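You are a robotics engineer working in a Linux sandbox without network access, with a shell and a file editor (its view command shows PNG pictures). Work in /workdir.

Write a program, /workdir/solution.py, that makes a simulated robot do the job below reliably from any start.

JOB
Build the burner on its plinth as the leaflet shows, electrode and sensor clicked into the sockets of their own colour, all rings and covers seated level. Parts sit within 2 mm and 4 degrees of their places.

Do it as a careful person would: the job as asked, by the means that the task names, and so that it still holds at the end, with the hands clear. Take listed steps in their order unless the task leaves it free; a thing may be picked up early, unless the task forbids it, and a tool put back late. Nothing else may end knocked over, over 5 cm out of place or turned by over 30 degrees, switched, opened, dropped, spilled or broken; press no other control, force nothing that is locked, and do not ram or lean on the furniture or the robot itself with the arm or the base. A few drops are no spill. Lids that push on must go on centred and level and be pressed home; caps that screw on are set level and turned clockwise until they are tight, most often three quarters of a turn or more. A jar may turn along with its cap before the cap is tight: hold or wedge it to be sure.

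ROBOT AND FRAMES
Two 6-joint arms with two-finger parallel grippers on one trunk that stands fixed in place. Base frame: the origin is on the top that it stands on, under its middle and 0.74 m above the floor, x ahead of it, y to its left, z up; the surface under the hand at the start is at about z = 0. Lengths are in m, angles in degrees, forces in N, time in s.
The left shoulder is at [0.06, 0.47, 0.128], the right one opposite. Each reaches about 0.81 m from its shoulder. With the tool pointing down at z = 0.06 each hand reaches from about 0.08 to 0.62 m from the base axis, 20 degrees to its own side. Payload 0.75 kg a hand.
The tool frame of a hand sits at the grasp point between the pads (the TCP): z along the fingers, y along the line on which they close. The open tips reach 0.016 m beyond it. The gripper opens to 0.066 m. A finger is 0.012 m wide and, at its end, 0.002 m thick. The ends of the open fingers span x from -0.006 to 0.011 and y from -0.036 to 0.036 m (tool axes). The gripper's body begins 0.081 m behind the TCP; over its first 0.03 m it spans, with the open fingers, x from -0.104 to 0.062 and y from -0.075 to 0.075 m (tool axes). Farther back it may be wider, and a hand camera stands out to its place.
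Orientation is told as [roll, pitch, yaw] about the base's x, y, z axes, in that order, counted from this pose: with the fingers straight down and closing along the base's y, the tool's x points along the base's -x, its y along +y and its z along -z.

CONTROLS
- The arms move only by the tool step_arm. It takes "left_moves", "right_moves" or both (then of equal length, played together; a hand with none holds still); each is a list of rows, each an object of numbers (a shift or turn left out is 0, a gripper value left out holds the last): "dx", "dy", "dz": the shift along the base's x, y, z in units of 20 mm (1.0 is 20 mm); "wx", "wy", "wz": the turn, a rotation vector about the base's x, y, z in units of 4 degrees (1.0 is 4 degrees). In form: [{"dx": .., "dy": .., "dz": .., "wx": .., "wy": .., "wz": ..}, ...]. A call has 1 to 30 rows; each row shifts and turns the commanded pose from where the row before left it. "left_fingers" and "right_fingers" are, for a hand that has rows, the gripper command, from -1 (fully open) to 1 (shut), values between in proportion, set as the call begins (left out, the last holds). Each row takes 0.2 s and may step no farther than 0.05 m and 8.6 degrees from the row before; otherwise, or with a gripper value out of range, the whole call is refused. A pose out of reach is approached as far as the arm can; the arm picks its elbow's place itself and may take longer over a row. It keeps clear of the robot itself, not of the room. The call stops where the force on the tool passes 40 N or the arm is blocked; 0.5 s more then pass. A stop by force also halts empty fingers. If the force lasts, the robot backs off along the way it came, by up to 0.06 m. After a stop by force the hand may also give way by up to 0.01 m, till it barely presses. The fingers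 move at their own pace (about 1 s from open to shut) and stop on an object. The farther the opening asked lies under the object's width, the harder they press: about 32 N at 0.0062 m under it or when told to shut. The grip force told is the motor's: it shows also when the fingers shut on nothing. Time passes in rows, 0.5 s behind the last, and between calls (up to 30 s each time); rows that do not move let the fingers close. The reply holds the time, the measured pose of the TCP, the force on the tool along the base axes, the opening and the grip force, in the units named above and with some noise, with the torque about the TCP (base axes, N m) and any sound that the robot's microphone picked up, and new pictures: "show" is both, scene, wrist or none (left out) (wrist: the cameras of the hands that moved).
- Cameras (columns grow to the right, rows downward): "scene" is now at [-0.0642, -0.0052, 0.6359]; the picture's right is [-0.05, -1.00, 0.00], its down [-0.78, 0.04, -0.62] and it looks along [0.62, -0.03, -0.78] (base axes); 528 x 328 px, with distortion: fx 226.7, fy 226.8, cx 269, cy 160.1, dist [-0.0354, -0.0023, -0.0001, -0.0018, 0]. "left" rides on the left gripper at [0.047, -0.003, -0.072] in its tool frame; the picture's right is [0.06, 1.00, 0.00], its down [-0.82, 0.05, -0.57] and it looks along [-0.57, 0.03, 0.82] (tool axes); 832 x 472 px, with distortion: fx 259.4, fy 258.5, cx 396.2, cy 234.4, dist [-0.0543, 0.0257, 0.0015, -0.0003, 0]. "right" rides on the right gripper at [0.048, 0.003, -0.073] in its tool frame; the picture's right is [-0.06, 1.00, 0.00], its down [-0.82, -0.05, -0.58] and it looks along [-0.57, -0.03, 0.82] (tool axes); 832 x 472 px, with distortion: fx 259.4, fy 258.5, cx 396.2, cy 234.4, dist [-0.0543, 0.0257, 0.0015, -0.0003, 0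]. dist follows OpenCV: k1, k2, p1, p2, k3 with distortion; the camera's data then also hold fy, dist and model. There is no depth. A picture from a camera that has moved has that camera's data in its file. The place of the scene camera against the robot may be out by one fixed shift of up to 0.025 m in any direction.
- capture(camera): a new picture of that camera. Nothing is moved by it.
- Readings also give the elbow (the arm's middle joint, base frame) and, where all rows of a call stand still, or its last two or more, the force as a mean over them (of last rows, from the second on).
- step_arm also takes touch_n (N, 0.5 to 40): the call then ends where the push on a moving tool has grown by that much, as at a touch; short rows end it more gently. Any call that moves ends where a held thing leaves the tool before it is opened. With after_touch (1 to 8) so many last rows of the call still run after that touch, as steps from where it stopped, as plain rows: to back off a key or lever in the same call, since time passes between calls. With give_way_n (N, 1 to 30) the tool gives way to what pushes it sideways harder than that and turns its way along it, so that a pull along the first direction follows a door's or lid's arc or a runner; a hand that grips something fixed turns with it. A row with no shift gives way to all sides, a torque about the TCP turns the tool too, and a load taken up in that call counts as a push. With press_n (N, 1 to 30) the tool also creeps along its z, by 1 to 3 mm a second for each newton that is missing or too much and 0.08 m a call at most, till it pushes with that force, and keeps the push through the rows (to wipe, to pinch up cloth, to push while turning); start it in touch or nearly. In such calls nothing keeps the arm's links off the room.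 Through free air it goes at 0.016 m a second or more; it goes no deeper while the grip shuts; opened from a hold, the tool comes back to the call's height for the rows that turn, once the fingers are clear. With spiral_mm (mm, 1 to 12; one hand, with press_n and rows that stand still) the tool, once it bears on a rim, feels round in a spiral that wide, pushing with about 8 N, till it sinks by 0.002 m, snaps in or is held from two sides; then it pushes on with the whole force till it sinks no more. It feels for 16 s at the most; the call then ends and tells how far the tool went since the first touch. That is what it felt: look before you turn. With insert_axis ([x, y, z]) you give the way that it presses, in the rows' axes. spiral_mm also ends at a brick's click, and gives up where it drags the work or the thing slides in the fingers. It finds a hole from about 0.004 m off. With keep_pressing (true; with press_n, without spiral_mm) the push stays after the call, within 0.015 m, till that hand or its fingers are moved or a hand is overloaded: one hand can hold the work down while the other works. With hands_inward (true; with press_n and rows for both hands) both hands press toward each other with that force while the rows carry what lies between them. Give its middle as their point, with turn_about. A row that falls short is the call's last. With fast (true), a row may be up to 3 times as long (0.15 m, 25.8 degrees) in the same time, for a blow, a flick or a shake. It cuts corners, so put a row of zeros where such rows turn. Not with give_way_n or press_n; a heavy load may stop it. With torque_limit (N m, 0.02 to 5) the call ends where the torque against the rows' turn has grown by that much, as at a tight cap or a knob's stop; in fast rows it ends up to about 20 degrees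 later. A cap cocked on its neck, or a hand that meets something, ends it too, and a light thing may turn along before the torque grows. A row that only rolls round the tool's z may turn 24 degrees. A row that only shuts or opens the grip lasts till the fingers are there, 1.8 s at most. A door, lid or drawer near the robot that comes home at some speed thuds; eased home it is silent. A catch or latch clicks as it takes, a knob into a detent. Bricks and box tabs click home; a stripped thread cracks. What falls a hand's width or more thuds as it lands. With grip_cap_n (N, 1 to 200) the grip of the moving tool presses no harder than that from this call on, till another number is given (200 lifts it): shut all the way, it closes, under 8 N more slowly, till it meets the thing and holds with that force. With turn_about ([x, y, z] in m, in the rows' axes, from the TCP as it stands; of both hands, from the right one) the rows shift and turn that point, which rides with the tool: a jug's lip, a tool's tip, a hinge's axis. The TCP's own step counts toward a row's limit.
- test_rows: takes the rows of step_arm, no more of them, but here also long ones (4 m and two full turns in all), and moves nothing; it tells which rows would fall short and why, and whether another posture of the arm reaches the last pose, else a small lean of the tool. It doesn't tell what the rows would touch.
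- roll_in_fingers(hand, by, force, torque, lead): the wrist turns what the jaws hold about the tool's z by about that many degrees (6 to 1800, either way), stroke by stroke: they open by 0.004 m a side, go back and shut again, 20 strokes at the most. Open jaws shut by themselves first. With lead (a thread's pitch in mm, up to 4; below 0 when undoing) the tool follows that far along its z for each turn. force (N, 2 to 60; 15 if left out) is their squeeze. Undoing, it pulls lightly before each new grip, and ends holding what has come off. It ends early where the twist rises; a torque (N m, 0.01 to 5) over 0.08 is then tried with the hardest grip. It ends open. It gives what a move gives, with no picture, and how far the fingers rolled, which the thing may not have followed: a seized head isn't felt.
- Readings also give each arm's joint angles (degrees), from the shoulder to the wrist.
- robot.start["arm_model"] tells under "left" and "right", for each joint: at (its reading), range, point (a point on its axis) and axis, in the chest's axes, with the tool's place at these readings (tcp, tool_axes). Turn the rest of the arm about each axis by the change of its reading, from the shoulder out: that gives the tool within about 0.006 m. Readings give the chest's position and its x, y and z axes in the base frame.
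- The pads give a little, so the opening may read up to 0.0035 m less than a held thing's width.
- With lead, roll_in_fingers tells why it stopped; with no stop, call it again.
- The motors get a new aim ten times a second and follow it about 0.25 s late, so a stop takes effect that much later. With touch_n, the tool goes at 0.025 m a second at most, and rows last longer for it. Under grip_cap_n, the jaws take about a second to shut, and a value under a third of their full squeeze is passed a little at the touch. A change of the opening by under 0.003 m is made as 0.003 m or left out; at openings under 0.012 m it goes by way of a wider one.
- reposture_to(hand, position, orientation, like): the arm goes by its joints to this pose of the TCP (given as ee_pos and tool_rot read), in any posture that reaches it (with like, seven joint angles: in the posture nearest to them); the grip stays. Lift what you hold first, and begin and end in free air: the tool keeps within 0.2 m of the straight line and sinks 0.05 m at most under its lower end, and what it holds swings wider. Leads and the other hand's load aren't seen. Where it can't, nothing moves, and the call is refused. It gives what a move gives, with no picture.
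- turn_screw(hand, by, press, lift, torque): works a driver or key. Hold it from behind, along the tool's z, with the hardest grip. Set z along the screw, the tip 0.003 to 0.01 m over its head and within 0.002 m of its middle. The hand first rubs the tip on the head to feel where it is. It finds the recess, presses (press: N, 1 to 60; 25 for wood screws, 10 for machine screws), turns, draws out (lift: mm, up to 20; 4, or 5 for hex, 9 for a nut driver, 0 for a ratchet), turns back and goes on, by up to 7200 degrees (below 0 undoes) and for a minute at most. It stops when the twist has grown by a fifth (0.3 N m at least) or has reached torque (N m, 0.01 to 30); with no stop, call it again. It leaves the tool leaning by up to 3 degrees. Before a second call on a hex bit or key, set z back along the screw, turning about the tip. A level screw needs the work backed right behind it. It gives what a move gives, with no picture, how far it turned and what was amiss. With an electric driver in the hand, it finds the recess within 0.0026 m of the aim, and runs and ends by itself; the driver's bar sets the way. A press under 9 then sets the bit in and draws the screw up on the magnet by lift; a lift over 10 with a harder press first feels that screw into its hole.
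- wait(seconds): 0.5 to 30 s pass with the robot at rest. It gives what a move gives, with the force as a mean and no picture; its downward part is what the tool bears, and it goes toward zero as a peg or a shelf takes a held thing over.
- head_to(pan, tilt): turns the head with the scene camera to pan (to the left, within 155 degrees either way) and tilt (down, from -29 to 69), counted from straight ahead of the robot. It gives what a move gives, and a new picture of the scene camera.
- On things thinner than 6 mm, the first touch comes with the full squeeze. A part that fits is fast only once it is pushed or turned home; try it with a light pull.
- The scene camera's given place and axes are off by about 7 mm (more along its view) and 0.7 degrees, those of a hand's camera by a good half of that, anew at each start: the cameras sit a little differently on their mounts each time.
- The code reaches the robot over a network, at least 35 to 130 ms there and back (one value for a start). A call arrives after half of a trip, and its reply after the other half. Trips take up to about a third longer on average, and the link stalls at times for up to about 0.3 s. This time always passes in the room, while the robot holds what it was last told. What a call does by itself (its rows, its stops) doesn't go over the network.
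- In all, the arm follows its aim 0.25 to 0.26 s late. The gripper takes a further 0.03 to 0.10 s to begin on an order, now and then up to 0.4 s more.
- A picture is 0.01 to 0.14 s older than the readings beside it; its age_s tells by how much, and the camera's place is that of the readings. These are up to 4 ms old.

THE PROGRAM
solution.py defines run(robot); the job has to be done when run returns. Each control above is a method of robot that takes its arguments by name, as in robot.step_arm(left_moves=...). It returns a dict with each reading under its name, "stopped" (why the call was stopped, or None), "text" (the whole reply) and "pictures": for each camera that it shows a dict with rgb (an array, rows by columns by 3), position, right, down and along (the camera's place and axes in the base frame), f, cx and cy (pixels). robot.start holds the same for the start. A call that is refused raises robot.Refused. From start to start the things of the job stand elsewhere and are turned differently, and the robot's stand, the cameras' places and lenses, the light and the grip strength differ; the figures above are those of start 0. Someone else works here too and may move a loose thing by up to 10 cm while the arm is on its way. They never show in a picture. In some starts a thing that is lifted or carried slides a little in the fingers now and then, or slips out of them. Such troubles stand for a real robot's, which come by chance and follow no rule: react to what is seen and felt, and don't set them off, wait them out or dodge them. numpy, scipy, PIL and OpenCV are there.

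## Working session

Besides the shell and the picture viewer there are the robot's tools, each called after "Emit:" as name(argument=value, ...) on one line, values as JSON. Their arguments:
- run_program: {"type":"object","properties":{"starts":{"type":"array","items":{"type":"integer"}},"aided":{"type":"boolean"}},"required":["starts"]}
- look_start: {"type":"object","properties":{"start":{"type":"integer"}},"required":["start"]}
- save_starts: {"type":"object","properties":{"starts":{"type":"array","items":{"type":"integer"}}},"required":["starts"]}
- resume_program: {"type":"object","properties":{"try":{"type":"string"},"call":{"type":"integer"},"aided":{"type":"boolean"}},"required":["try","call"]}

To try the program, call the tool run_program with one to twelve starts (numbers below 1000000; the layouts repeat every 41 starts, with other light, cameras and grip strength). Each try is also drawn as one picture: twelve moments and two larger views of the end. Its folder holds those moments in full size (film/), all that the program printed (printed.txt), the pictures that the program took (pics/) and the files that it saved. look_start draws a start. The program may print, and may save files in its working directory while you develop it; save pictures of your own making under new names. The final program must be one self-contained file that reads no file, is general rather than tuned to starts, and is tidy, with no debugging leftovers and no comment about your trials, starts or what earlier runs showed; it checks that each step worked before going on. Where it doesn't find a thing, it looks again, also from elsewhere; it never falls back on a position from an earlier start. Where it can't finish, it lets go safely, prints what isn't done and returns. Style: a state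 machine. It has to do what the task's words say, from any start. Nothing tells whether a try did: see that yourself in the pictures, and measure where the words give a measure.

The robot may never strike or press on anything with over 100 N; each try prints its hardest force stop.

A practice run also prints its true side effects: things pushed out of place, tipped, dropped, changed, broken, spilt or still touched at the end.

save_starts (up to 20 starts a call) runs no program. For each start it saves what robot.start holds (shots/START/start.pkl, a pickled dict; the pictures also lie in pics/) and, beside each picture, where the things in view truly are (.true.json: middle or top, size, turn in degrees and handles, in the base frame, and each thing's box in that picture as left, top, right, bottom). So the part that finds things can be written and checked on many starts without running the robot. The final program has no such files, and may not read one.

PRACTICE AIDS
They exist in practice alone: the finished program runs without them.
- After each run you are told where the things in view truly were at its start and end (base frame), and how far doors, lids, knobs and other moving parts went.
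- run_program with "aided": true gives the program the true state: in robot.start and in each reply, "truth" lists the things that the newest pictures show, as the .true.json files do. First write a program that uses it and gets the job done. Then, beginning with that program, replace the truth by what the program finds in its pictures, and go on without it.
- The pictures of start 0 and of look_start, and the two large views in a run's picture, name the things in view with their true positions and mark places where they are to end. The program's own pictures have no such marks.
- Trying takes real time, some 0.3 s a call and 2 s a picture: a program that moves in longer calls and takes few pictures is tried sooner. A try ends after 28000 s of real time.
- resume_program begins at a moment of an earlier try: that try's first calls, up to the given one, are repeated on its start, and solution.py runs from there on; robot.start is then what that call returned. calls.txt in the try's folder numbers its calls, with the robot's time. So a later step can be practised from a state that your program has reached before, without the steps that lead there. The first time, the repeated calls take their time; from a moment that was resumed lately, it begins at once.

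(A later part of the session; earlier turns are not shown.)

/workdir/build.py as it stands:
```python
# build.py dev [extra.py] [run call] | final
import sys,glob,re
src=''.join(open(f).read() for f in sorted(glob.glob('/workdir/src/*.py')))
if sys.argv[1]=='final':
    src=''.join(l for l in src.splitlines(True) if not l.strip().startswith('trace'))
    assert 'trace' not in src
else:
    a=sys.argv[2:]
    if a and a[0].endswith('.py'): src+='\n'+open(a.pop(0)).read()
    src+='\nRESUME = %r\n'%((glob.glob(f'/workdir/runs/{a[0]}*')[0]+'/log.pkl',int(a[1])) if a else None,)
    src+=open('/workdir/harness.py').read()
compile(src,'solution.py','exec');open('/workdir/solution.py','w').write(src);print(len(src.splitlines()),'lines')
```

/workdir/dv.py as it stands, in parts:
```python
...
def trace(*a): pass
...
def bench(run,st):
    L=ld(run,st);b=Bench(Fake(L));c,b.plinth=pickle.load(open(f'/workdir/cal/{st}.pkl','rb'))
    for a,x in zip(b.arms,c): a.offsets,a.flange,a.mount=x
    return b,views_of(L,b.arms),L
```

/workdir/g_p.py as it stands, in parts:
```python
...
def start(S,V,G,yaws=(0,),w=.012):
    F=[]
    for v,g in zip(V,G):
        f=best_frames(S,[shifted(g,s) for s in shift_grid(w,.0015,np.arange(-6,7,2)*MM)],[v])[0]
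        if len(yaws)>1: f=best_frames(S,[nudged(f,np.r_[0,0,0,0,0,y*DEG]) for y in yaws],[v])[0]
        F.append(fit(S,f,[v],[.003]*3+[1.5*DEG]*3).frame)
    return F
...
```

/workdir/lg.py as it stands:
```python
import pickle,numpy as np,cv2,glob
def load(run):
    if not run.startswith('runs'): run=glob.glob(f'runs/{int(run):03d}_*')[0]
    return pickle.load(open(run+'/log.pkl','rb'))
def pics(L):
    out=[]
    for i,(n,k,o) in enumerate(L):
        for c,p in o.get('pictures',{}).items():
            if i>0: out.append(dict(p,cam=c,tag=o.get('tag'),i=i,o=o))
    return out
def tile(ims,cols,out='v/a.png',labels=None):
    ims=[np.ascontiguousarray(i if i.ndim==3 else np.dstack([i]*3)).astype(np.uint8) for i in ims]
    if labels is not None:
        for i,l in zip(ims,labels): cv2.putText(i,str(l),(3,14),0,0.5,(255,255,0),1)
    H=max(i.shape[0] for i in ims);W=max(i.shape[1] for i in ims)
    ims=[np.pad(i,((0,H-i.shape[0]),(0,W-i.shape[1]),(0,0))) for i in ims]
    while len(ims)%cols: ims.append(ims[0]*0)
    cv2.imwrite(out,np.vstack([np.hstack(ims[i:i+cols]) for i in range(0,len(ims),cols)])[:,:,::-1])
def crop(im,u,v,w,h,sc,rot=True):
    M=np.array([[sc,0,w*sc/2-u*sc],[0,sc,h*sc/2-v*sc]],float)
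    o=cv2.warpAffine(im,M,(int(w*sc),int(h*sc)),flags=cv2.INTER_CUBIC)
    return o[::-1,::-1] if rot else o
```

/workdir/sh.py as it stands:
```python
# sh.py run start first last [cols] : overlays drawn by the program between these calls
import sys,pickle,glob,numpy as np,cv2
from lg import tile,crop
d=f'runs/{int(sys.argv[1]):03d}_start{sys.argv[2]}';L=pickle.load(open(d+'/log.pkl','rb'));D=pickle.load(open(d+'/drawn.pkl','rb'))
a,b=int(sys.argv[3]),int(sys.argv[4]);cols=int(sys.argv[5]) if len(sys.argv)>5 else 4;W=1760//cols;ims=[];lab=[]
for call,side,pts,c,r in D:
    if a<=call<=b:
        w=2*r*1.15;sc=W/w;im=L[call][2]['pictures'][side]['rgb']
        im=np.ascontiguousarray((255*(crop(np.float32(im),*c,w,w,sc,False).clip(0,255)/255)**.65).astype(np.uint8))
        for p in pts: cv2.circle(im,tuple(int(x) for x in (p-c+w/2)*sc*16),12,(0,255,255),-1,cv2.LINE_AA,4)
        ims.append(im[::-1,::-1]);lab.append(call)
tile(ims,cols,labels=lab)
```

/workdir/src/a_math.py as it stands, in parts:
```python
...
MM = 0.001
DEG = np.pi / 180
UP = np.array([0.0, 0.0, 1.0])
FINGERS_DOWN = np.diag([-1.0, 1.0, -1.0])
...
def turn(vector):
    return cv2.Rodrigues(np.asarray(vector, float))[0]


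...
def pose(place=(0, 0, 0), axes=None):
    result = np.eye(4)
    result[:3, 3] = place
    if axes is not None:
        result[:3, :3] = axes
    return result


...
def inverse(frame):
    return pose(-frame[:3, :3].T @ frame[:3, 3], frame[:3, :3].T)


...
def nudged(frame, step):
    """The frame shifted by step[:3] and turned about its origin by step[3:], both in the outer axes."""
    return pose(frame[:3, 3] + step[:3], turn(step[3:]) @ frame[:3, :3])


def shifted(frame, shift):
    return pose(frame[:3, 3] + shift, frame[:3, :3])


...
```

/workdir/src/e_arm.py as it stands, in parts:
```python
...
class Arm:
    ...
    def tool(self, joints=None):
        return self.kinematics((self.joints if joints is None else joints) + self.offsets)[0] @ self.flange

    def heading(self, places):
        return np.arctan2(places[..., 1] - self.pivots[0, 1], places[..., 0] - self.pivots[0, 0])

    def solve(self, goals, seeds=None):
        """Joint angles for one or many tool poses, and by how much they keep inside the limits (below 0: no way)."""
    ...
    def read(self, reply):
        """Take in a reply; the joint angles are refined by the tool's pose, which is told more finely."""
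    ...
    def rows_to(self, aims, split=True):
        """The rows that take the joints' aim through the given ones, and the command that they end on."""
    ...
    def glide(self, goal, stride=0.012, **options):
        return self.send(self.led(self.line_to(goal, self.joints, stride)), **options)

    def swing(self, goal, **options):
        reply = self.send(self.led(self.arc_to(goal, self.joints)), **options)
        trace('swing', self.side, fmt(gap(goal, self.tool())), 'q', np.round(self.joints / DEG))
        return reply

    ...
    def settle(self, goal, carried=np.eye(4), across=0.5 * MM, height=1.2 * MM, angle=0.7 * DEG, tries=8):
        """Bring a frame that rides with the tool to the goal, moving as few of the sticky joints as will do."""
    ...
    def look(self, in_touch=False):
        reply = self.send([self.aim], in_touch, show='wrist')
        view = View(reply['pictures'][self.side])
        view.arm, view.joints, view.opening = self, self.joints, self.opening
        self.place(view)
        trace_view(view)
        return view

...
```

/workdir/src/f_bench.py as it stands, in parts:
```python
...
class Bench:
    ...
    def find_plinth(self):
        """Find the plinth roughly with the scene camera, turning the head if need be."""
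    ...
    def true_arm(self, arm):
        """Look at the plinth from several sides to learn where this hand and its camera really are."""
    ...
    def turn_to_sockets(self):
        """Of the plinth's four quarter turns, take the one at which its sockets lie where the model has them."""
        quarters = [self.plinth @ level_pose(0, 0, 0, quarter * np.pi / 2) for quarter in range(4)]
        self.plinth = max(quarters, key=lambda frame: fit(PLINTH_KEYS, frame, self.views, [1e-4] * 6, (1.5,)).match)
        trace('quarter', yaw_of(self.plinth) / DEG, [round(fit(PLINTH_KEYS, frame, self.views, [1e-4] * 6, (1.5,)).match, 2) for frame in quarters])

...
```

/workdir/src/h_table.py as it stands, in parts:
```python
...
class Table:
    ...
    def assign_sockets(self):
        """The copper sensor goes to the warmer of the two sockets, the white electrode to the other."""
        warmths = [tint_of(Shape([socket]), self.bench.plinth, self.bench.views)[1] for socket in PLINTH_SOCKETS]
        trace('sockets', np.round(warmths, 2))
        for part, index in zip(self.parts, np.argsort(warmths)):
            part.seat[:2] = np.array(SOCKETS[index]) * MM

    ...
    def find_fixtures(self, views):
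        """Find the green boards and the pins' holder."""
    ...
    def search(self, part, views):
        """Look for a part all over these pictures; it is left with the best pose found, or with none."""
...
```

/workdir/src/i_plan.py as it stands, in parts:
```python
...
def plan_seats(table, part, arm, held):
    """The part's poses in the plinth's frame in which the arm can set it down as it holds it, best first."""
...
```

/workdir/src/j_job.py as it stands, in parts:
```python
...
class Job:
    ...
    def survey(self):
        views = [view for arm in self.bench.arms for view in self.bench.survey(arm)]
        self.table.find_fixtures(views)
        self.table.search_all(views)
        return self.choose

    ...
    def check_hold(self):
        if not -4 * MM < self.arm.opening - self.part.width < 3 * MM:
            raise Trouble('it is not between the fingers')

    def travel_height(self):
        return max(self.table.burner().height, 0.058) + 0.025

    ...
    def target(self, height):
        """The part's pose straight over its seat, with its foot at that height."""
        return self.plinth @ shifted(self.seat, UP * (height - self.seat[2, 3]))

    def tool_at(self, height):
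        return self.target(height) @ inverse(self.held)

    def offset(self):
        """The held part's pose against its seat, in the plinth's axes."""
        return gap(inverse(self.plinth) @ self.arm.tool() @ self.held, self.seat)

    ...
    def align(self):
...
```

```bash
cd /workdir && sed -n '/== choose/,$p' runs/015_start34/notes.txt | grep -v swing | cut -c1-260
```

```text
68 106.5 == choose None
68 106.5 == inspect spark electrode
68 106.5 plans [(1.4, 'right', 12, 24), (1.4, 'right', 12, 24), (1.4, 'right', 12, 24), (1.7, 'right', 18, 24)]
74 134.5 inspect 0.53 [1.2  0.26] [-0.377  0.356 -1.513] [ 0.44  -0.382  0.011] 0.5
74 134.5 == grasp spark electrode
74 134.5 plans [(1.4, 'right', 12, 24), (1.4, 'right', 12, 24), (1.5, 'right', 12, 24), (1.7, 'right', 18, 24)]
78 139.3 last look 0.54 [1.31 0.27] [ 0.4 -0.1  0.1][-0.38  0.19  0.  ]
80 140.9 settle [4.0, 3.1, 0.5] [-0.  -0.3 -0.4][-0.54  0.58  0.03]
83 144.3 settle [2.1, 1.3, 0.4] [-0.1  0.1 -0.5][-0.09 -0.12  0.01]
84 145.5 grip 0 0.0086
84 145.5 == lift spark electrode
87 149.3 hold 0.51 67 [-0.6 -0.  -0.2][-0.32 -1.03  0.07]
87 149.3 == bring spark electrode
87 149.3 seats [0.1 0.1 0.1]
89 153.5 == align spark electrode
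90 154.3 hold 0.45 67 [ 0.1 -0.3 -0. ][ 0.39  0.53 -0.08]
90 154.3 plinth 0.63 542 [ 0.2 -0.5  0.2][-0.09 -0.04 -0.01]
93 157.1 hold 0.46 67 [-0.2  0.2  0.2][-0.16 -0.44  0.03]
93 157.1 plinth 0.53 480 [-0.2  0.4  0.3][-0.06  0.   -0.13]
96 159.5 settle [1.2, 3.4, 3.4, 1.0] [-0.4  0.   1. ][-0.42 -0.03 -0.01]
97 160.3 hold 0.52 67 [-0.1  0.   0.1][-0.06 -0.09  0.01]
97 160.3 plinth 0.56 473 [ 0.1  0.  -0.2][0.02 0.02 0.07]
97 160.3 aligned [-0.2  0.4 12. ][ 0.01  0.55 -0.06]
97 160.3 == insert spark electrode
98 162.6 inserted [-0.8  0.3  0.5][0.24 0.69 0.07] [2.5 4.3 6.6] []
99 164.2 pressed 6 [-0.6  0.3  0.1][0.5  1.   0.05] [ 6.1 11.6 15. ] []
100 165.7 pressed 12 [-0.7  0.7 -1.1][0.69 1.34 0.05] [ 9.5 18.1 27.1] []
101 167.4 !! stopped in row 5 (right hand): the force on the tool passed its limit at 40 N (the readings are from after the stop); the commanded pose is now the measured one ['stops so far: 1, the hardest at 40 N', 'stopped in row 5 (right hand): the force on 
101 167.4 pressed 18 [ 1.3 -0.8 -6.4][0.57 1.27 0.19] [-2.5 -3.3 -3.3] []
102 168.8 !! stopped in row 5 (right hand): the force on the tool passed its limit at 42 N (the readings are from after the stop); the commanded pose is now the measured one ['stops so far: 2, the hardest at 42 N', 'stopped in row 5 (right hand): the force on 
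102 168.8 pressed 24 [ 1.2 -0.7 -6.4][0.98 1.85 0.28] [-0.2 -1.7  1.4] []
103 169.7 hold 0.13 64 [ 0.7  0.3 -0.2][-1.28  1.28  0.24]
103 169.7 in [ 1.8 -1.3 -6.3][-0.71  1.29  0.32]
104 170.7 relaxed [ 1.7 -1.1 -6.1][-0.66  1.3   0.32] [ 2.4  2.8 -4.5]
104 170.7 == release spark electrode
105 171.7 grip 0.0172 0.0176
105 171.7 let go [ 1.7 -0.8 -5.7][-0.59  1.33  0.33] [ 2.9  5.  -3.3]
106 173.7 == verify spark electrode
108 175.7 plinth 0.65 552 [ 0.3 -0.6 -0.2][-0.05  0.07  0.01]
108 175.7 verify 0.48 [0.98 0.18] [-0.5  0.3 -0.5][-0.23 -0.17 -0.  ]
108 175.7 == choose spark electrode
108 175.7 == inspect flame sensor
108 175.7 plans [(1.6, 'right', 12, 24), (1.6, 'right', 12, 24), (1.6, 'right', 12, 24), (1.9, 'right', 6, 24)]
114 185.0 inspect 0.51 [0.66 0.66] [ 0.228 -0.035 -1.914] [ 0.38  -0.383  0.01 ] 0.6
114 185.0 == grasp flame sensor
114 185.0 plans [(1.6, 'right', 12, 24), (1.6, 'right', 12, 24), (1.6, 'right', 12, 24), (1.9, 'right', 6, 24)]
118 190.2 last look 0.56 [0.82 0.68] [0.4 0.3 0. ][-0.19 -0.02  0.  ]
120 191.8 settle [4.2, 4.2, 1.0] [ 0.3 -1.   0.7][-0.21  0.02  0.03]
121 193.6 settle [0.6] [-0.4  0.2 -0.1][ 0.2   0.03 -0.07]
122 194.6 grip 0 0.0086
122 194.6 == lift flame sensor
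125 198.8 hold 0.46 69 [-1.  -0.  -0.6][-0.55  0.22  0.12]
125 198.8 == bring flame sensor
125 198.8 seats [0.1 0.1 0.1]
127 202.5 == align flame sensor
128 203.3 hold 0.51 69 [-0.1 -0.5  0.5][ 0.64  0.41 -0.14]
128 203.3 plinth 0.66 654 [-0.1 -0.6  0.2][-0.16  0.18  0.  ]
131 206.5 hold 0.56 69 [ 0.2  0.3 -0.2][-0.35  0.08  0.08]
131 206.5 plinth 0.58 444 [-0.1  0.2  0.2][ 0.09 -0.15 -0.04]
135 209.7 settle [4.0, 3.5, 2.9, 1.6, 0.9] [0.1 0.3 1. ][-0.4  -0.27 -0.1 ]
136 210.5 hold 0.51 69 [ 0.2  0.  -0.6][ 0.   -0.08  0.  ]
136 210.5 plinth 0.59 461 [-0.2  0.1  0. ][-0.07  0.   -0.05]
136 210.5 aligned [ 0.9 -0.2 12. ][-0.25  0.5   0.14]
136 210.5 == insert flame sensor
137 212.7 inserted [-0.8  1.2  6.7][0.59 1.02 0.09] [ 3.6  5.5 17.5] []
138 214.3 pressed 6 [-0.1  0.5  5.9][0.85 1.14 0.16] [ 8.9 13.9 20.3] []
139 215.9 pressed 12 [ 14.   -7.1 -17. ][-0.87 -2.06  0.14] [ 0.3 -0.7 17.5] []
140 217.4 !! stopped in row 5 (right hand): the force on the tool passed its limit at 40 N (the readings are from after the stop); the commanded pose is now the measured one ['stops so far: 3, the hardest at 42 N', 'stopped in row 5 (right hand): the force on 
140 217.4 pressed 18 [ 13.9  -7.1 -17. ][-0.65 -1.98  0.2 ] [-1.8 -3.6  0.9] []
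141 218.8 !! stopped in row 5 (right hand): the force on the tool passed its limit at 47 N (the readings are from after the stop); the commanded pose is now the measured one ['stops so far: 4, the hardest at 47 N', 'stopped in row 5 (right hand): the force on 
141 218.8 pressed 24 [ 14.1  -7.2 -16.9][-0.61 -1.68  0.11] [-3.4 -6.8 -1.5] []
142 219.6 hold 0.28 60 [ 0.7 -0.4  0.4][ 0.61 -0.18 -0.13]
142 219.6 in [ 15.4  -7.5 -17.7][-0.05 -1.93  0.12]
143 220.7 relaxed [ 15.4  -7.5 -17.7][-0.01 -1.87  0.12] [ 8.2 11.4  3. ]
143 220.7 == release flame sensor
144 222.5 grip 0.0172 0.0169
144 222.5 let go [ 18.   -3.4 -17.1][ 0.18 -1.96 -0.28] [-1.9 -7.7 -2.7]
145 224.5 == verify flame sensor
147 226.5 plinth 0.71 619 [ 0.1 -0.  -0.3][0.05 0.06 0.07]
147 226.5 verify 0.0 [1.34 0.18] [ 0.9  0.8 -0.4][0.38 1.52 0.  ]
147 226.5 == choose flame sensor
147 226.5 == inspect mixing tube
147 226.5 plans [(0.8, 'right', 18, 41), (0.8, 'right', 18, 41), (0.8, 'right', 18, 41), (0.9, 'right', 12, 41)]
151 230.4 allows right hand would fall short: row 4, 5, 6, 7 (row 4: the arm would meet the robot's body; short by 0.008 m and 6.0 degrees; no clear posture reaches the last pose from here)
151 230.4 inspect 0.73 [1.26 0.45] [ 0.997  0.943 -0.59 ] [ 0.151  0.09  -0.   ] 0.8
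151 230.4 == grasp mixing tube
151 230.4 plans [(0.8, 'right', 18, 41), (0.8, 'right', 18, 41), (0.9, 'right', 18, 41), (0.9, 'right', 12, 41)]
152 230.4 allows right hand would fall short: row 4, 5, 7 (row 4: the arm would meet the robot's body; short by 0.003 m and 3.0 degrees; no clear posture reaches the last pose from here; it does with the tool turned by [-7.0, 13.0, 4.0] degrees about the base 
153 230.4 allows right hand would fall short: row 5, 7, 8 (row 5: the arm would meet the robot's body; short by 0.005 m and 4.0 degrees; no clear posture reaches the last pose from here; it does with the tool turned by [-9.0, 12.0, 4.0] degrees about the base 
154 230.4 allows right hand would fall short: row 5, 6 (row 5: the arm would meet the robot's body; short by 0.006 m and 5.0 degrees; no clear posture reaches the last pose from here; it does with the tool turned by [-5.0, 13.0, 4.0] degrees about the base axe
155 230.4 allows right hand would fall short: row 4, 7 (row 4: the arm would meet the robot's body; short by 0.006 m and 4.0 degrees; no clear posture reaches the last pose from here; it does with the tool turned by [2.0, 14.0, 4.0] degrees about the base axes
156 230.4 allows right hand would fall short: row 4, 7 (row 4: the arm would meet the robot's body; short by 0.007 m and 5.0 degrees; no clear posture reaches the last pose from here; it does with the tool turned by [-7.0, 13.0, 3.0] degrees about the base axe
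157 230.4 allows right hand would fall short: row 4, 6, 7 (row 4: the arm would meet the robot's body; short by 0.004 m and 3.0 degrees; no clear posture reaches the last pose from here; it does with the tool turned by [1.0, 15.0, 4.0] degrees about the base a
158 230.4 allows right hand would fall short: row 4 (row 4: the arm would meet the robot's body; short by 0.006 m and 4.0 degrees; no clear posture reaches the last pose from here; it does with the tool turned by [2.0, 15.0, 2.0] degrees about the base axes)
159 230.4 allows right hand would fall short: row 4 (row 4: the arm would meet the robot's body; short by 0.007 m and 5.0 degrees; no clear posture reaches the last pose from here; it does with the tool turned by [4.0, 14.0, 2.0] degrees about the base axes)
160 230.4 allows right hand would fall short: row 4, 7 (row 4: the arm would meet the robot's body; short by 0.005 m and 4.0 degrees; no clear posture reaches the last pose from here; it does with the tool turned by [0.0, 15.0, 2.0] degrees about the base axes
161 230.4 allows left hand would fall short: row 10, 11, 12, 13, 14, 15, 16, 17 (row 10: the arm would meet the other arm; short by 0.011 m and 2.0 degrees; no clear posture reaches the last pose from here; it does with the tool turned by [-30.0, -2.0, -1.0] d
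162 230.4 allows left hand would fall short: row 10, 11, 12, 13, 14, 15, 16, 17 (row 10: the arm would meet the other arm; short by 0.004 m and 1.0 degrees; no clear posture reaches the last pose from here; it does with the tool turned by [-25.0, 16.0, -3.0] d
163 230.4 allows left hand would fall short: row 11, 12, 13, 14, 15, 16, 17 (row 11: the arm would meet the other arm; short by 0.035 m and 5.0 degrees; no clear posture reaches the last pose from here; it does with the tool turned by [-13.0, 7.0, -2.0] degree
163 230.4 TROUBLE it is out of reach
```

```bash
cd /workdir && python3 - <<'E'
import pickle
for st in (0,34):
    L=pickle.load(open(f'runs/015_start{st}/log.pkl','rb'))
    for i,(n,k,o) in enumerate(L):
        for l in o.get('text','').split('\n'):
            if 'heard' in l: print(st,i,n,l)
print(L[99][2]['text']);print(L[99][2].keys())
E
ls runs/015_start0 runs/015_start0/film; python3 sh.py 15 0 70 116 6
```

```text
0 106 step_arm heard: snap
0 110 step_arm heard: pop
0 113 step_arm heard: snap
0 154 step_arm heard: snap
34 100 step_arm heard: snap
34 104 step_arm heard: pop
34 105 step_arm heard: snap
clock: 164.2
left_ee_pos: [0.2444, 0.4201, 0.2456]
left_tool_rot: [0.9, -3.3, -2.4]
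left_contact_force: [1.3, -1.1, 0.9]
left_ft_torque: [0.01, 0.02, 0.01]
left_opening: 0.066
left_gripper_force: 0.0
left_joint angles: [16.9, -33.8, 0.0, 117.2, -1.7, 93.7, 14.4]
left_elbow: [-0.0521, 0.5041, 0.4109]
right_ee_pos: [0.3023, 0.0069, 0.0673]
right_tool_rot: [1.2, -10.7, 60.8]
right_contact_force: [6.1, 11.6, 15.0]
right_ft_torque: [-0.11, 0.0, 0.02]
right_opening: 0.0086
right_gripper_force: 33.2
right_joint angles: [62.7, 32.3, 0.0, 74.5, 1.0, 62.6, 1.4]
right_elbow: [0.1561, -0.283, 0.3501]
right joints allow a turn about the tool's z of: [170.0, -170.0]
chest position: [0.0, -0.0, 0.1282]
chest axes: [[1.0, 0.0, 0.0002], [0.0, 1.0, 0.0], [-0.0002, 0.0, 1.0]]
head pan, tilt: [0.0, 54.1]
dict_keys(['stopped', 'text', 'clock', 'left_ee_pos', 'left_tool_rot', 'left_contact_force', 'left_ft_torque', 'left_opening', 'left_gripper_force', 'left_joint angles', 'left_elbow', 'right_ee_pos', 'right_tool_rot', 'right_contact_force', 'right_ft_torque', 'right_opening', 'right_gripper_force', 'right_joint angles', 'right_elbow', "right joints allow a turn about the tool's z of", 'chest position', 'chest axes', 'head pan, tilt', 'pictures', 'wall'])
runs/015_start0:
calls.txt
drawn.pkl
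film
film.png
log.pkl
notes.txt
pics
printed.txt
solution.py

runs/015_start0/film:
00_0s.png
01_13s.png
02_30s.png
03_44s.png
04_62s.png
05_83s.png
06_100s.png
07_134s.png
08_158s.png
09_177s.png
10_213s.png
11_243s.png
```

View /workdir/v/a.png

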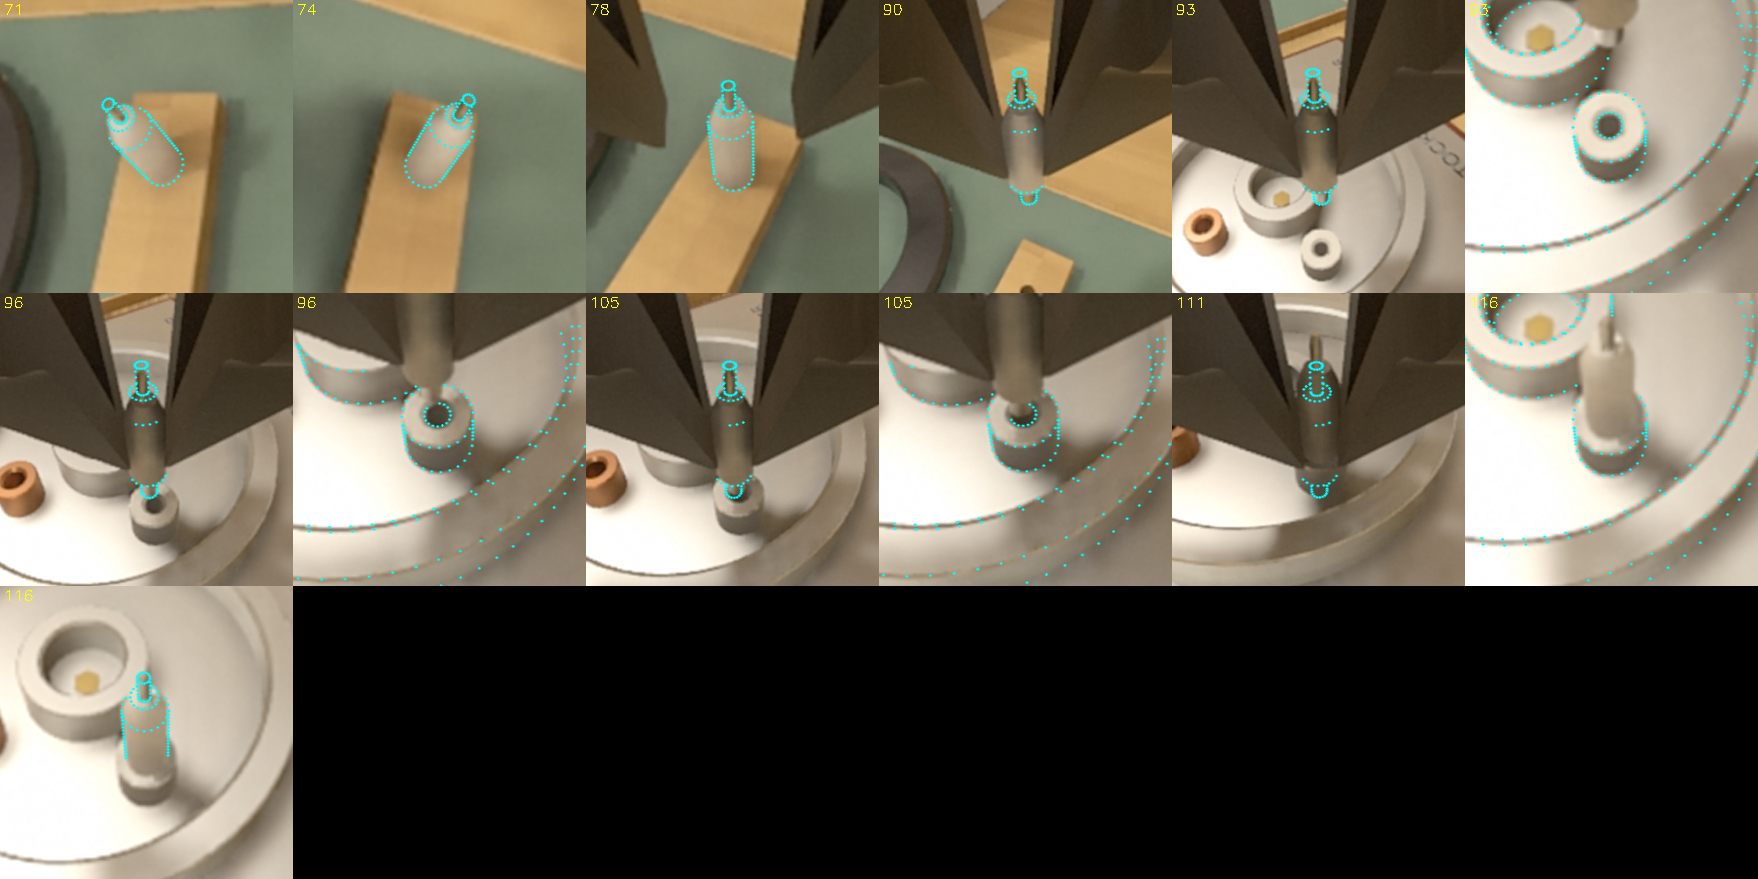

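```bash
cd /workdir && python3 sh.py 15 34 125 147 6
```

```text
(no output)
```

View /workdir/v/a.png

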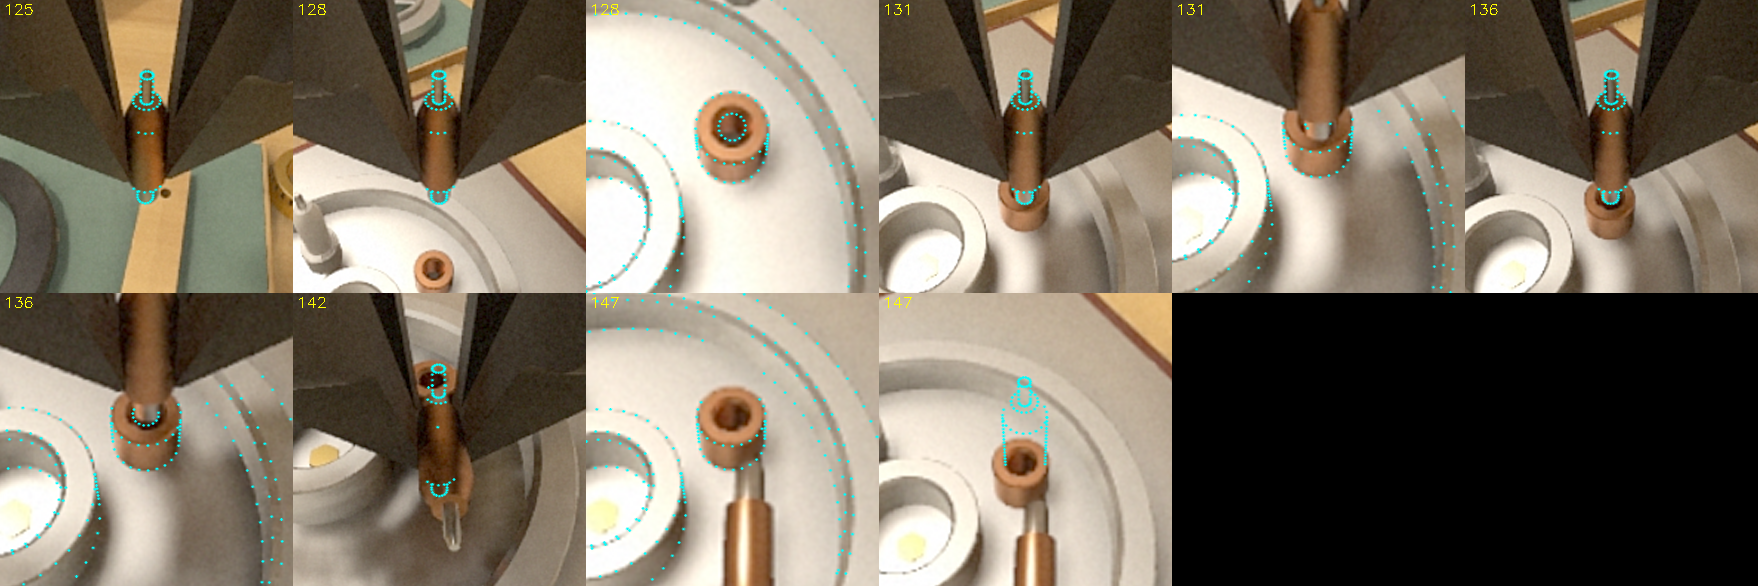

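```bash
cd /workdir && cat > ex10.py <<'E'
def heard(reply): return [l[:230] for l in reply['text'].split('\n') if not l.startswith(('left', 'right', 'chest', 'head p', 'clock', 'stops so'))]
class Ex(Job):
    def calibrate(s):
        s.rng=np.random.default_rng(int(abs(s.robot.start['left_ee_pos'][0])*1e4));b=s.bench
        b.find_plinth();arm=b.arms[1];R=[]
        for k in range(60):
            p=np.array([s.rng.uniform(.11,.22),s.rng.uniform(-.15,.15),s.rng.uniform(.015,.1)]);h=arm.heading(p)
            g=pose(p,turn(UP*h)@turn(np.r_[s.rng.uniform(-25,25),s.rng.uniform(-30,10),0]*DEG)@turn(UP*s.rng.uniform(-150,150)*DEG)@FINGERS_DOWN)
            q,m=arm.solve(g)
            if m>2*DEG:
                t=s.robot.test_rows(right_moves=arm.rows_to([q],split=False)[0])['text'];R.append((g,q,t))
        pickle.dump(R,open('trunk.pkl','wb'))
        b.true_arm(arm);b.turn_to_sockets();s.table.assign_sockets()
        views=b.survey(arm);s.table.find_fixtures(views);s.table.search(s.table.parts[0],views)
        return s.choose
    def bring(s):
        arm,part=s.arm,s.part;s.plinth=s.bench.plinth;s.held0=s.held
        for k in range(10):
            radial=k>=5
            seats=plan_seats(s.table,part,arm,s.held)[:50]
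            s.seat=min(seats,key=lambda f:abs(arm.solve(s.plinth@f@inverse(s.held))[0][5]/DEG-(-90 if radial else 0)))
            arm.swing(s.tool_at(s.travel_height()));s.align()
            h=arm.heading(s.target(0)[:3,3]);r,t=np.array([np.cos(h),np.sin(h),0]),np.array([-np.sin(h),np.cos(h),0])
            off=[(0,0),(0,0),(2.2,0),(0,2.2),(-2.2,0)][k%5]
            arm.settle(shifted(s.target(part.entry+2.5*MM),(off[0]*r+off[1]*t)*MM),s.held,across=.4*MM)
            def o():
                g=s.offset();v=s.plinth[:3,:3]@g[:3];return np.round(np.array([v@r,v@t,v[2]])/MM,1),np.round([arm.force@r,arm.force@t,arm.force[2]],1)
            trace('EX',k,'radial' if radial else 'tang','before',*o())
            opt=dict(spiral_mm=3) if k%5 else {}
            reply=s.robot.step_arm(right_moves=[{}]*(12 if not opt else 2),press_n=12,insert_axis=[0,0,-1],**opt);arm.read(reply)
            trace('EX',k,opt,'after',*o(),heard(reply))
            reply=s.robot.wait(seconds=1);arm.read(reply);trace('EX   wait',*o(),heard(reply))
            arm.aim=arm.joints;arm.command=nudged(arm.reading,-arm.sag)
            arm.look(in_touch=True)
            reply=arm.glide(shifted(arm.tool(),UP*.015),3*MM,in_touch=True);trace('EX   up',*o(),heard(reply))
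            reply=arm.glide(shifted(arm.tool(),UP*.03));trace('EX   up',*o(),heard(reply))
            s.check_hold()
def run(robot): Ex(robot).run()
E
python3 build.py dev ex10.py
```

```text
1433 lines
```

Emit:
run_program(starts=[0,34,14,6])

```text
start 0: the program ran to its end; ended at 104 s after 126 calls; force stops 0; side effects: sb spark is still touched; picture: runs/016_start0/film.png
truly, at the start (base frame, m): burner plinth middle [0.336, -0.032, 0.023], turned 89.0 degrees; mixing tube middle [0.157, 0.085, 0.017], turned 160.0 degrees; spoked burner head middle [0.471, 0.287, 0.023], turned -162.0 degrees; brass flame ring middle [0.305, 0.312, 0.019], turned 165.0 degrees; black cover ring middle [0.411, -0.289, 0.019], turned -169.0 degrees; small brass crown middle [0.374, -0.48, 0.01], turned -22.0 degrees; small black cover middle [0.25, -0.24, 0.02], turned -90.0 degrees; spark electrode middle [0.435, -0.385, 0.036], turned -90.0 degrees; flame sensor middle [0.375, -0.385, 0.036], turned -90.0 degrees; burner leaflet middle [0.605, -0.02, 0.133], turned -90.0 degrees; burner ring board middle [0.34, 0.26, 0.006], turned -90.0 degrees; burner parts board middle [0.34, -0.3, 0.012], turned -90.0 degrees; teal t-shirt middle [0.246, -0.648, 0.022], its own corners (two of the hem, then the upper outer ends) [[0.269, -0.698, 0.003], [0.24, -0.644, 0.002], [0.307, -0.615, 0.001], [0.131, -0.692, 0.001]], the middle of its top edge [0.21, -0.603, 0.002], 22% lying open
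truly, at the end (base frame, m): burner plinth middle [0.333, -0.041, 0.051], turned 89.0 degrees; mixing tube middle [0.157, 0.085, 0.017], turned 160.0 degrees; spoked burner head middle [0.471, 0.287, 0.023], turned -162.0 degrees; brass flame ring middle [0.305, 0.312, 0.019], turned 165.0 degrees; black cover ring middle [0.411, -0.289, 0.019], turned -169.0 degrees; small brass crown middle [0.374, -0.48, 0.01], turned -22.0 degrees; small black cover middle [0.25, -0.24, 0.02], turned -90.0 degrees; spark electrode middle [0.335, -0.066, 0.09], turned -64.0 degrees; flame sensor middle [0.375, -0.385, 0.036], turned -90.0 degrees; burner parts board middle [0.34, -0.3, 0.012], turned -90.0 degrees; burner leaflet middle [0.605, -0.02, 0.133], turned -90.0 degrees; burner ring board middle [0.34, 0.26, 0.006], turned -90.0 degrees
the plinth was moved

start 34: the program ran to its end; ended at 116 s after 137 calls; force stops 0; side effects: sb spark is still touched; picture: runs/016_start34/film.png
truly, at the start (base frame, m): burner plinth middle [0.3, -0.02, 0.023], turned -90.0 degrees; mixing tube middle [0.152, 0.089, 0.017], turned -50.0 degrees; spoked burner head middle [0.41, 0.2, 0.023], turned -50.0 degrees; brass flame ring middle [0.351, 0.407, 0.018], turned 146.0 degrees; black cover ring middle [0.38, -0.277, 0.019], turned -32.0 degrees; small brass crown middle [0.464, -0.467, 0.01], turned -81.0 degrees; small black cover middle [0.152, -0.268, 0.008], turned 161.0 degrees; spark electrode middle [0.435, -0.385, 0.036], turned -90.0 degrees; flame sensor middle [0.375, -0.385, 0.036], turned -90.0 degrees; burner parts board middle [0.34, -0.3, 0.012], turned -90.0 degrees; burner ring board middle [0.34, 0.26, 0.006], turned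 -90.0 degrees; burner leaflet middle [0.613, -0.035, 0.133], turned -89.0 degrees
truly, at the end (base frame, m): burner plinth middle [0.305, -0.011, 0.055], turned -87.0 degrees; mixing tube middle [0.152, 0.089, 0.017], turned -50.0 degrees; spoked burner head middle [0.41, 0.2, 0.023], turned -50.0 degrees; brass flame ring middle [0.351, 0.407, 0.018], turned 146.0 degrees; black cover ring middle [0.38, -0.277, 0.019], turned -32.0 degrees; small brass crown middle [0.464, -0.467, 0.01], turned -81.0 degrees; small black cover middle [0.152, -0.268, 0.008], turned 161.0 degrees; spark electrode middle [0.3, 0.012, 0.095], turned -33.0 degrees; flame sensor middle [0.375, -0.385, 0.036], turned -90.0 degrees; burner ring board middle [0.34, 0.26, 0.006], turned -90.0 degrees; burner leaflet middle [0.613, -0.035, 0.133], turned -89.0 degrees; burner parts board middle [0.34, -0.3, 0.012], turned -90.0 degrees
the plinth was moved

start 14: the program ran to its end; ended at 100 s after 127 calls; force stops 0; side effects: sb spark is still touched; picture: runs/016_start14/film.png
truly, at the start (base frame, m): burner plinth middle [0.3, -0.12, 0.023], turned -90.0 degrees; mixing tube middle [0.147, -0.18, 0.017], turned -159.0 degrees; spoked burner head middle [0.351, 0.097, 0.023], turned -158.0 degrees; brass flame ring middle [0.285, 0.32, 0.018], turned 127.0 degrees; black cover ring middle [0.382, -0.337, 0.019], turned -2.0 degrees; small brass crown middle [0.208, -0.49, 0.022], turned -57.0 degrees; small black cover middle [0.198, -0.337, 0.02], turned 24.0 degrees; spark electrode middle [0.435, -0.485, 0.036], turned -90.0 degrees; flame sensor middle [0.375, -0.485, 0.036], turned -90.0 degrees; burner parts board middle [0.34, -0.4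, 0.012], turned -90.0 degrees; burner leaflet middle [0.616, -0.138, 0.133], turned -89.0 degrees; burner ring board middle [0.31, 0.166, 0.006], turned -94.0 degrees
truly, at the end (base frame, m): burner plinth middle [0.305, -0.112, 0.056], turned -84.0 degrees; mixing tube middle [0.147, -0.18, 0.017], turned -159.0 degrees; spoked burner head middle [0.351, 0.097, 0.023], turned -158.0 degrees; brass flame ring middle [0.285, 0.32, 0.018], turned 127.0 degrees; black cover ring middle [0.382, -0.337, 0.019], turned -2.0 degrees; small brass crown middle [0.208, -0.49, 0.022], turned -57.0 degrees; small black cover middle [0.198, -0.337, 0.02], turned 24.0 degrees; spark electrode middle [0.298, -0.088, 0.096], turned -1.0 degrees; flame sensor middle [0.375, -0.485, 0.036], turned -90.0 degrees; burner ring board middle [0.31, 0.166, 0.006], turned -94.0 degrees; burner leaflet middle [0.616, -0.138, 0.133], turned -89.0 degrees; burner parts board middle [0.34, -0.4, 0.012], turned -90.0 degrees
the plinth was moved

start 6: the program ran to its end; ended at 127 s after 150 calls; force stops 0; side effects: sb spark is still touched; picture: runs/016_start6/film.png
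truly, at the start (base frame, m): burner plinth middle [0.303, -0.061, 0.023], turned -91.0 degrees; mixing tube middle [0.212, 0.082, 0.029], turned -157.0 degrees; spoked burner head middle [0.41, 0.15, 0.023], turned -50.0 degrees; brass flame ring middle [0.324, 0.361, 0.018], turned -21.0 degrees; black cover ring middle [0.344, -0.333, 0.019], turned 94.0 degrees; small brass crown middle [0.397, -0.506, 0.016], turned -146.0 degrees; small black cover middle [0.169, -0.291, 0.01], turned -62.0 degrees; flame sensor middle [0.373, -0.428, 0.036], turned -90.0 degrees; burner ring board middle [0.34, 0.21, 0.006], turned -90.0 degrees; burner parts board middle [0.338, -0.344, 0.012], turned -90.0 degrees
truly, at the end (base frame, m): burner plinth middle [0.309, -0.051, 0.056], turned -89.0 degrees; mixing tube middle [0.212, 0.082, 0.029], turned -157.0 degrees; spoked burner head middle [0.41, 0.15, 0.023], turned -50.0 degrees; brass flame ring middle [0.324, 0.361, 0.018], turned -21.0 degrees; black cover ring middle [0.343, -0.333, 0.019], turned 94.0 degrees; small brass crown middle [0.396, -0.506, 0.016], turned -146.0 degrees; small black cover middle [0.169, -0.291, 0.01], turned -62.0 degrees; spark electrode middle [0.305, -0.029, 0.096], turned -36.0 degrees; flame sensor middle [0.373, -0.428, 0.036], turned -90.0 degrees; burner ring board middle [0.34, 0.21, 0.006], turned -90.0 degrees; burner leaflet middle [0.617, -0.116, 0.133], turned -88.0 degrees; burner parts board middle [0.338, -0.344, 0.012], turned -90.0 degrees
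the plinth was moved
```

```bash
cd /workdir && for s in 0 34 14 6; do echo == $s; grep -E "EX|settle|hold" runs/016_start$s/notes.txt | cut -c1-420; done; grep -h "press" runs/016_start0/calls.txt | cut -c1-200 | head -3
```

```text
== 0
99 71.4 settle [2.7, 0.7] [ 0.3  0.4 -2.2][-0.08  0.44 -0.07]
105 77.4 settle [5.6, 4.1, 1.2, 2.9, 2.7, 0.7] [ 0.1 -0.1 -0.5][-0.34  0.68 -0.44]
109 82.1 hold 0.5 70 [-1.5 -0.1  0.3][ 0.63 -1.05 -0.14]
111 86.4 hold 0.55 70 [-0.2 -0.   0.7][ 0.1   0.57 -0.02]
114 88.9 hold 0.57 70 [-0.  -0.2  0.1][ 0.22  0.05 -0.05]
118 92.1 settle [2.3, 3.2, 3.4, 1.1, 0.8] [0.1 0.1 0.4][ 0.5   0.19 -0.03]
119 92.9 hold 0.59 70 [ 0.   0.1 -0.1][-0.18  0.05  0.04]
119 92.9 settle [0.9] [ 0.2 -0.1 -1.1][ 0.3   0.1  -0.02]
119 92.9 EX 0 tang before [-0.   0.3 13.7] [11.7 -0.9 -3.3]
120 95.9 EX 0 {} after [ 2.9 -0.3 -0.7] [-0.8 -0.5 18. ] ['heard: snap']
121 97.5 EX   wait [ 2.9 -0.3 -0.7] [-1.1  0.2 17.6] []
123 100.1 EX   up [ 0.1  0.1 -0.8] [ -5.3   0.7 -12.1] []
124 101.3 EX   up [-7.2  0.8  3.6] [ -6.3   0.7 -18. ] []
126 103.5 hold 0.38 69 [ 0.8 -0.5 -0.7][ 1.17  1.41 -0.24]
== 34
99 74.3 settle [3.8, 1.3, 1.2, 1.7, 1.7, 1.2, 0.8] [-0.  -0.2  2.4][-0.55  0.27  0.06]
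104 79.2 settle [1.9, 1.1, 1.0, 1.7, 0.6] [-0.2  0.1 -0.8][-0.09 -0.27  0.11]
108 84.2 hold 0.52 66 [-0.3 -0.3  0.4][ 0.33 -0.7  -0.07]
110 89.1 hold 0.52 63 [ 0.1  0.  -0.2][-0.25 -0.01  0.05]
113 91.7 hold 0.45 65 [0.1 0.1 0.2][-0.04  0.37  0.01]
121 98.1 settle [3.5, 2.1, 3.5, 4.8, 4.6, 2.6, 2.3, 2.0, 3.1] [ 0.8 -1.  -0.5][-0.04 -0.5   0.12]
122 98.9 hold 0.51 66 [-0.2 -0.1  0.1][ 0.28 -0.18 -0.06]
130 105.5 settle [2.9, 3.5, 3.1, 3.5, 2.3, 2.4, 5.7, 2.1, 3.4] [-1.1  0.8  0.8][0.13 0.35 0.1 ]
130 105.5 EX 0 tang before [-0.2 -1.3 11.8] [ 7.7 -0.8  2. ]
131 108.5 EX 0 {} after [2.4 0.1 0.6] [-4.7  0.7 15.5] []
132 110.1 EX   wait [2.4 0.1 0.6] [-5.6  0.2 14.7] []
134 112.7 EX   up [-0.6  0.9 -0.1] [-11.3   0.6 -10.2] []
135 113.9 EX   up [-7.7  0.9  5.7] [-14.5   0.3 -16. ] []
137 116.3 hold 0.32 70 [ 0.8 -0.3 -0.1][ 1.07  1.89 -0.2 ]
== 14
95 64.7 settle [2.1, 1.3, 0.9] [-0.6  0.6  0.1][-0.22  0.84 -0.03]
101 70.2 settle [7.4, 3.0, 1.0, 1.1, 3.9, 1.0] [0.5 0.5 1.2][-0.16 -0.12 -0.13]
105 74.8 hold 0.37 68 [-0.4 -0.1  0.3][-0.89 -0.92  0.19]
107 79.6 hold 0.52 68 [-0.4  0.1  0.4][-0.02 -0.15  0.01]
110 82.4 hold 0.56 67 [ 0.2 -0.6  0.1][ 0.71  0.49 -0.14]
118 88.4 settle [1.9, 2.6, 3.4, 1.5, 1.4, 1.7, 1.1, 1.2, 1.0] [ 0.4 -0.1  0.8][ 0.56 -0.42  0.15]
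119 89.2 hold 0.55 68 [-0.2  0.2  0.1][-0.11 -0.19  0.02]
120 90.0 settle [1.5, 0.9] [0.  0.3 1.1][ 0.28 -0.24  0.11]
120 90.0 EX 0 tang before [-0.3 -0.1 11.5] [ 9.9  0.6 -2.9]
121 92.9 EX 0 {} after [ 2.9 -0.  -1.2] [-5.8 -0.4 12.4] ['heard: snap']
122 94.4 EX   wait [ 2.9 -0.  -1.2] [-7.3 -0.1 11.6] []
124 97.0 EX   up [-1.5  1.3 -1.1] [ -2.    0.9 -14.6] []
125 98.1 EX   up [-10.2   2.6   3.3] [ -3.    0.1 -19.2] []
127 100.3 hold 0.3 70 [1.5 0.4 0.4][ 0.17  3.28 -0.04]
== 6
98 65.8 settle [2.6, 0.9] [ 0.4 -0.3  2.7][-0.02 -0.3  -0.12]
103 70.6 settle [3.8, 3.8, 3.0, 1.3, 1.0] [-0.7 -0.1 -0.5][-0.13  0.87 -0.14]
107 75.4 hold 0.44 66 [-1.  -0.2  0.3][ 0.02 -0.99 -0.  ]
109 80.2 hold 0.45 65 [ 0.1  0.  -0. ][-0.28  0.13  0.06]
112 82.7 hold 0.48 65 [-0.3  0.   0.4][ 0.41 -0.61 -0.08]
113 83.5 settle [1.2, 0.8] [-0.3  0.   0.9][-0.17  0.42 -0.2 ]
114 84.2 hold 0.51 65 [-0.1  0.   0.5][-0.11  0.48  0.02]
116 86.0 settle [1.2, 3.2, 0.8] [-0.3  0.1  0.8][0.18 0.17 0.07]
116 86.0 EX 0 tang before [ 0.  -0.3 11.8] [12.3  0.3 -1.9]
117 88.9 EX 0 {} after [6.4 0.  1.9] [ 6.2  1.3 14.7] []
118 90.5 EX   wait [6.4 0.1 1.7] [ 4.7  0.5 13.2] []
120 93.0 EX   up [3.7 0.1 3.4] [-2.9  0.7 -8.3] []
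121 94.1 EX   up [-1.5 -0.6 14.2] [-1.7 -0.2 -9.2] []
123 96.3 hold 0.5 63 [-1.1 -0.2 -0.1][ 0.09 -1.7  -0.01]
126 99.4 hold 0.4 62 [-0.4 -0.7  0.5][ 1.02 -0.22 -0.18]
134 105.5 settle [3.7, 1.4, 1.9, 2.1, 1.2, 5.0, 1.1, 2.0, 2.5] [-0.7 -0.7 -0.3][-0.55  0.28 -0.17]
135 106.2 hold 0.5 64 [0.3 0.5 0.1][-0.66  0.52  0.13]
143 112.4 settle [2.6, 2.0, 4.8, 4.7, 2.5, 2.0, 2.0, 2.0, 7.3] [ 1.3  2.6 -0. ][ 0.41 -0.8  -0.38]
143 112.4 EX 1 tang before [-2.9 -0.  12.6] [-6.3 -0.4 -4.6]
144 119.7 EX 1 {'spiral_mm': 3} after [ 3.2  0.2 -2.2] [-10.3   0.3  -6.2] ['the right tool went since the first touch: [-0.0001, 0.0, -0.0013]', 'heard: snap', 'stopped in row 2 (right hand): it sank and bears again, or is held from two sides; the commanded pose is now the measured one']
145 121.3 EX   wait [ 3.1  0.2 -2.2] [-8.7  0.6 -6. ] []
147 123.8 EX   up [-1.7  1.6 -0.2] [ -4.6   0.6 -17. ] []
148 125.0 EX   up [-9.5  1.7  8.6] [ -2.2   0.8 -20.9] []
150 127.1 hold 0.2 65 [0.6 0.4 0.3][-0.42  0.3   0.08]
```

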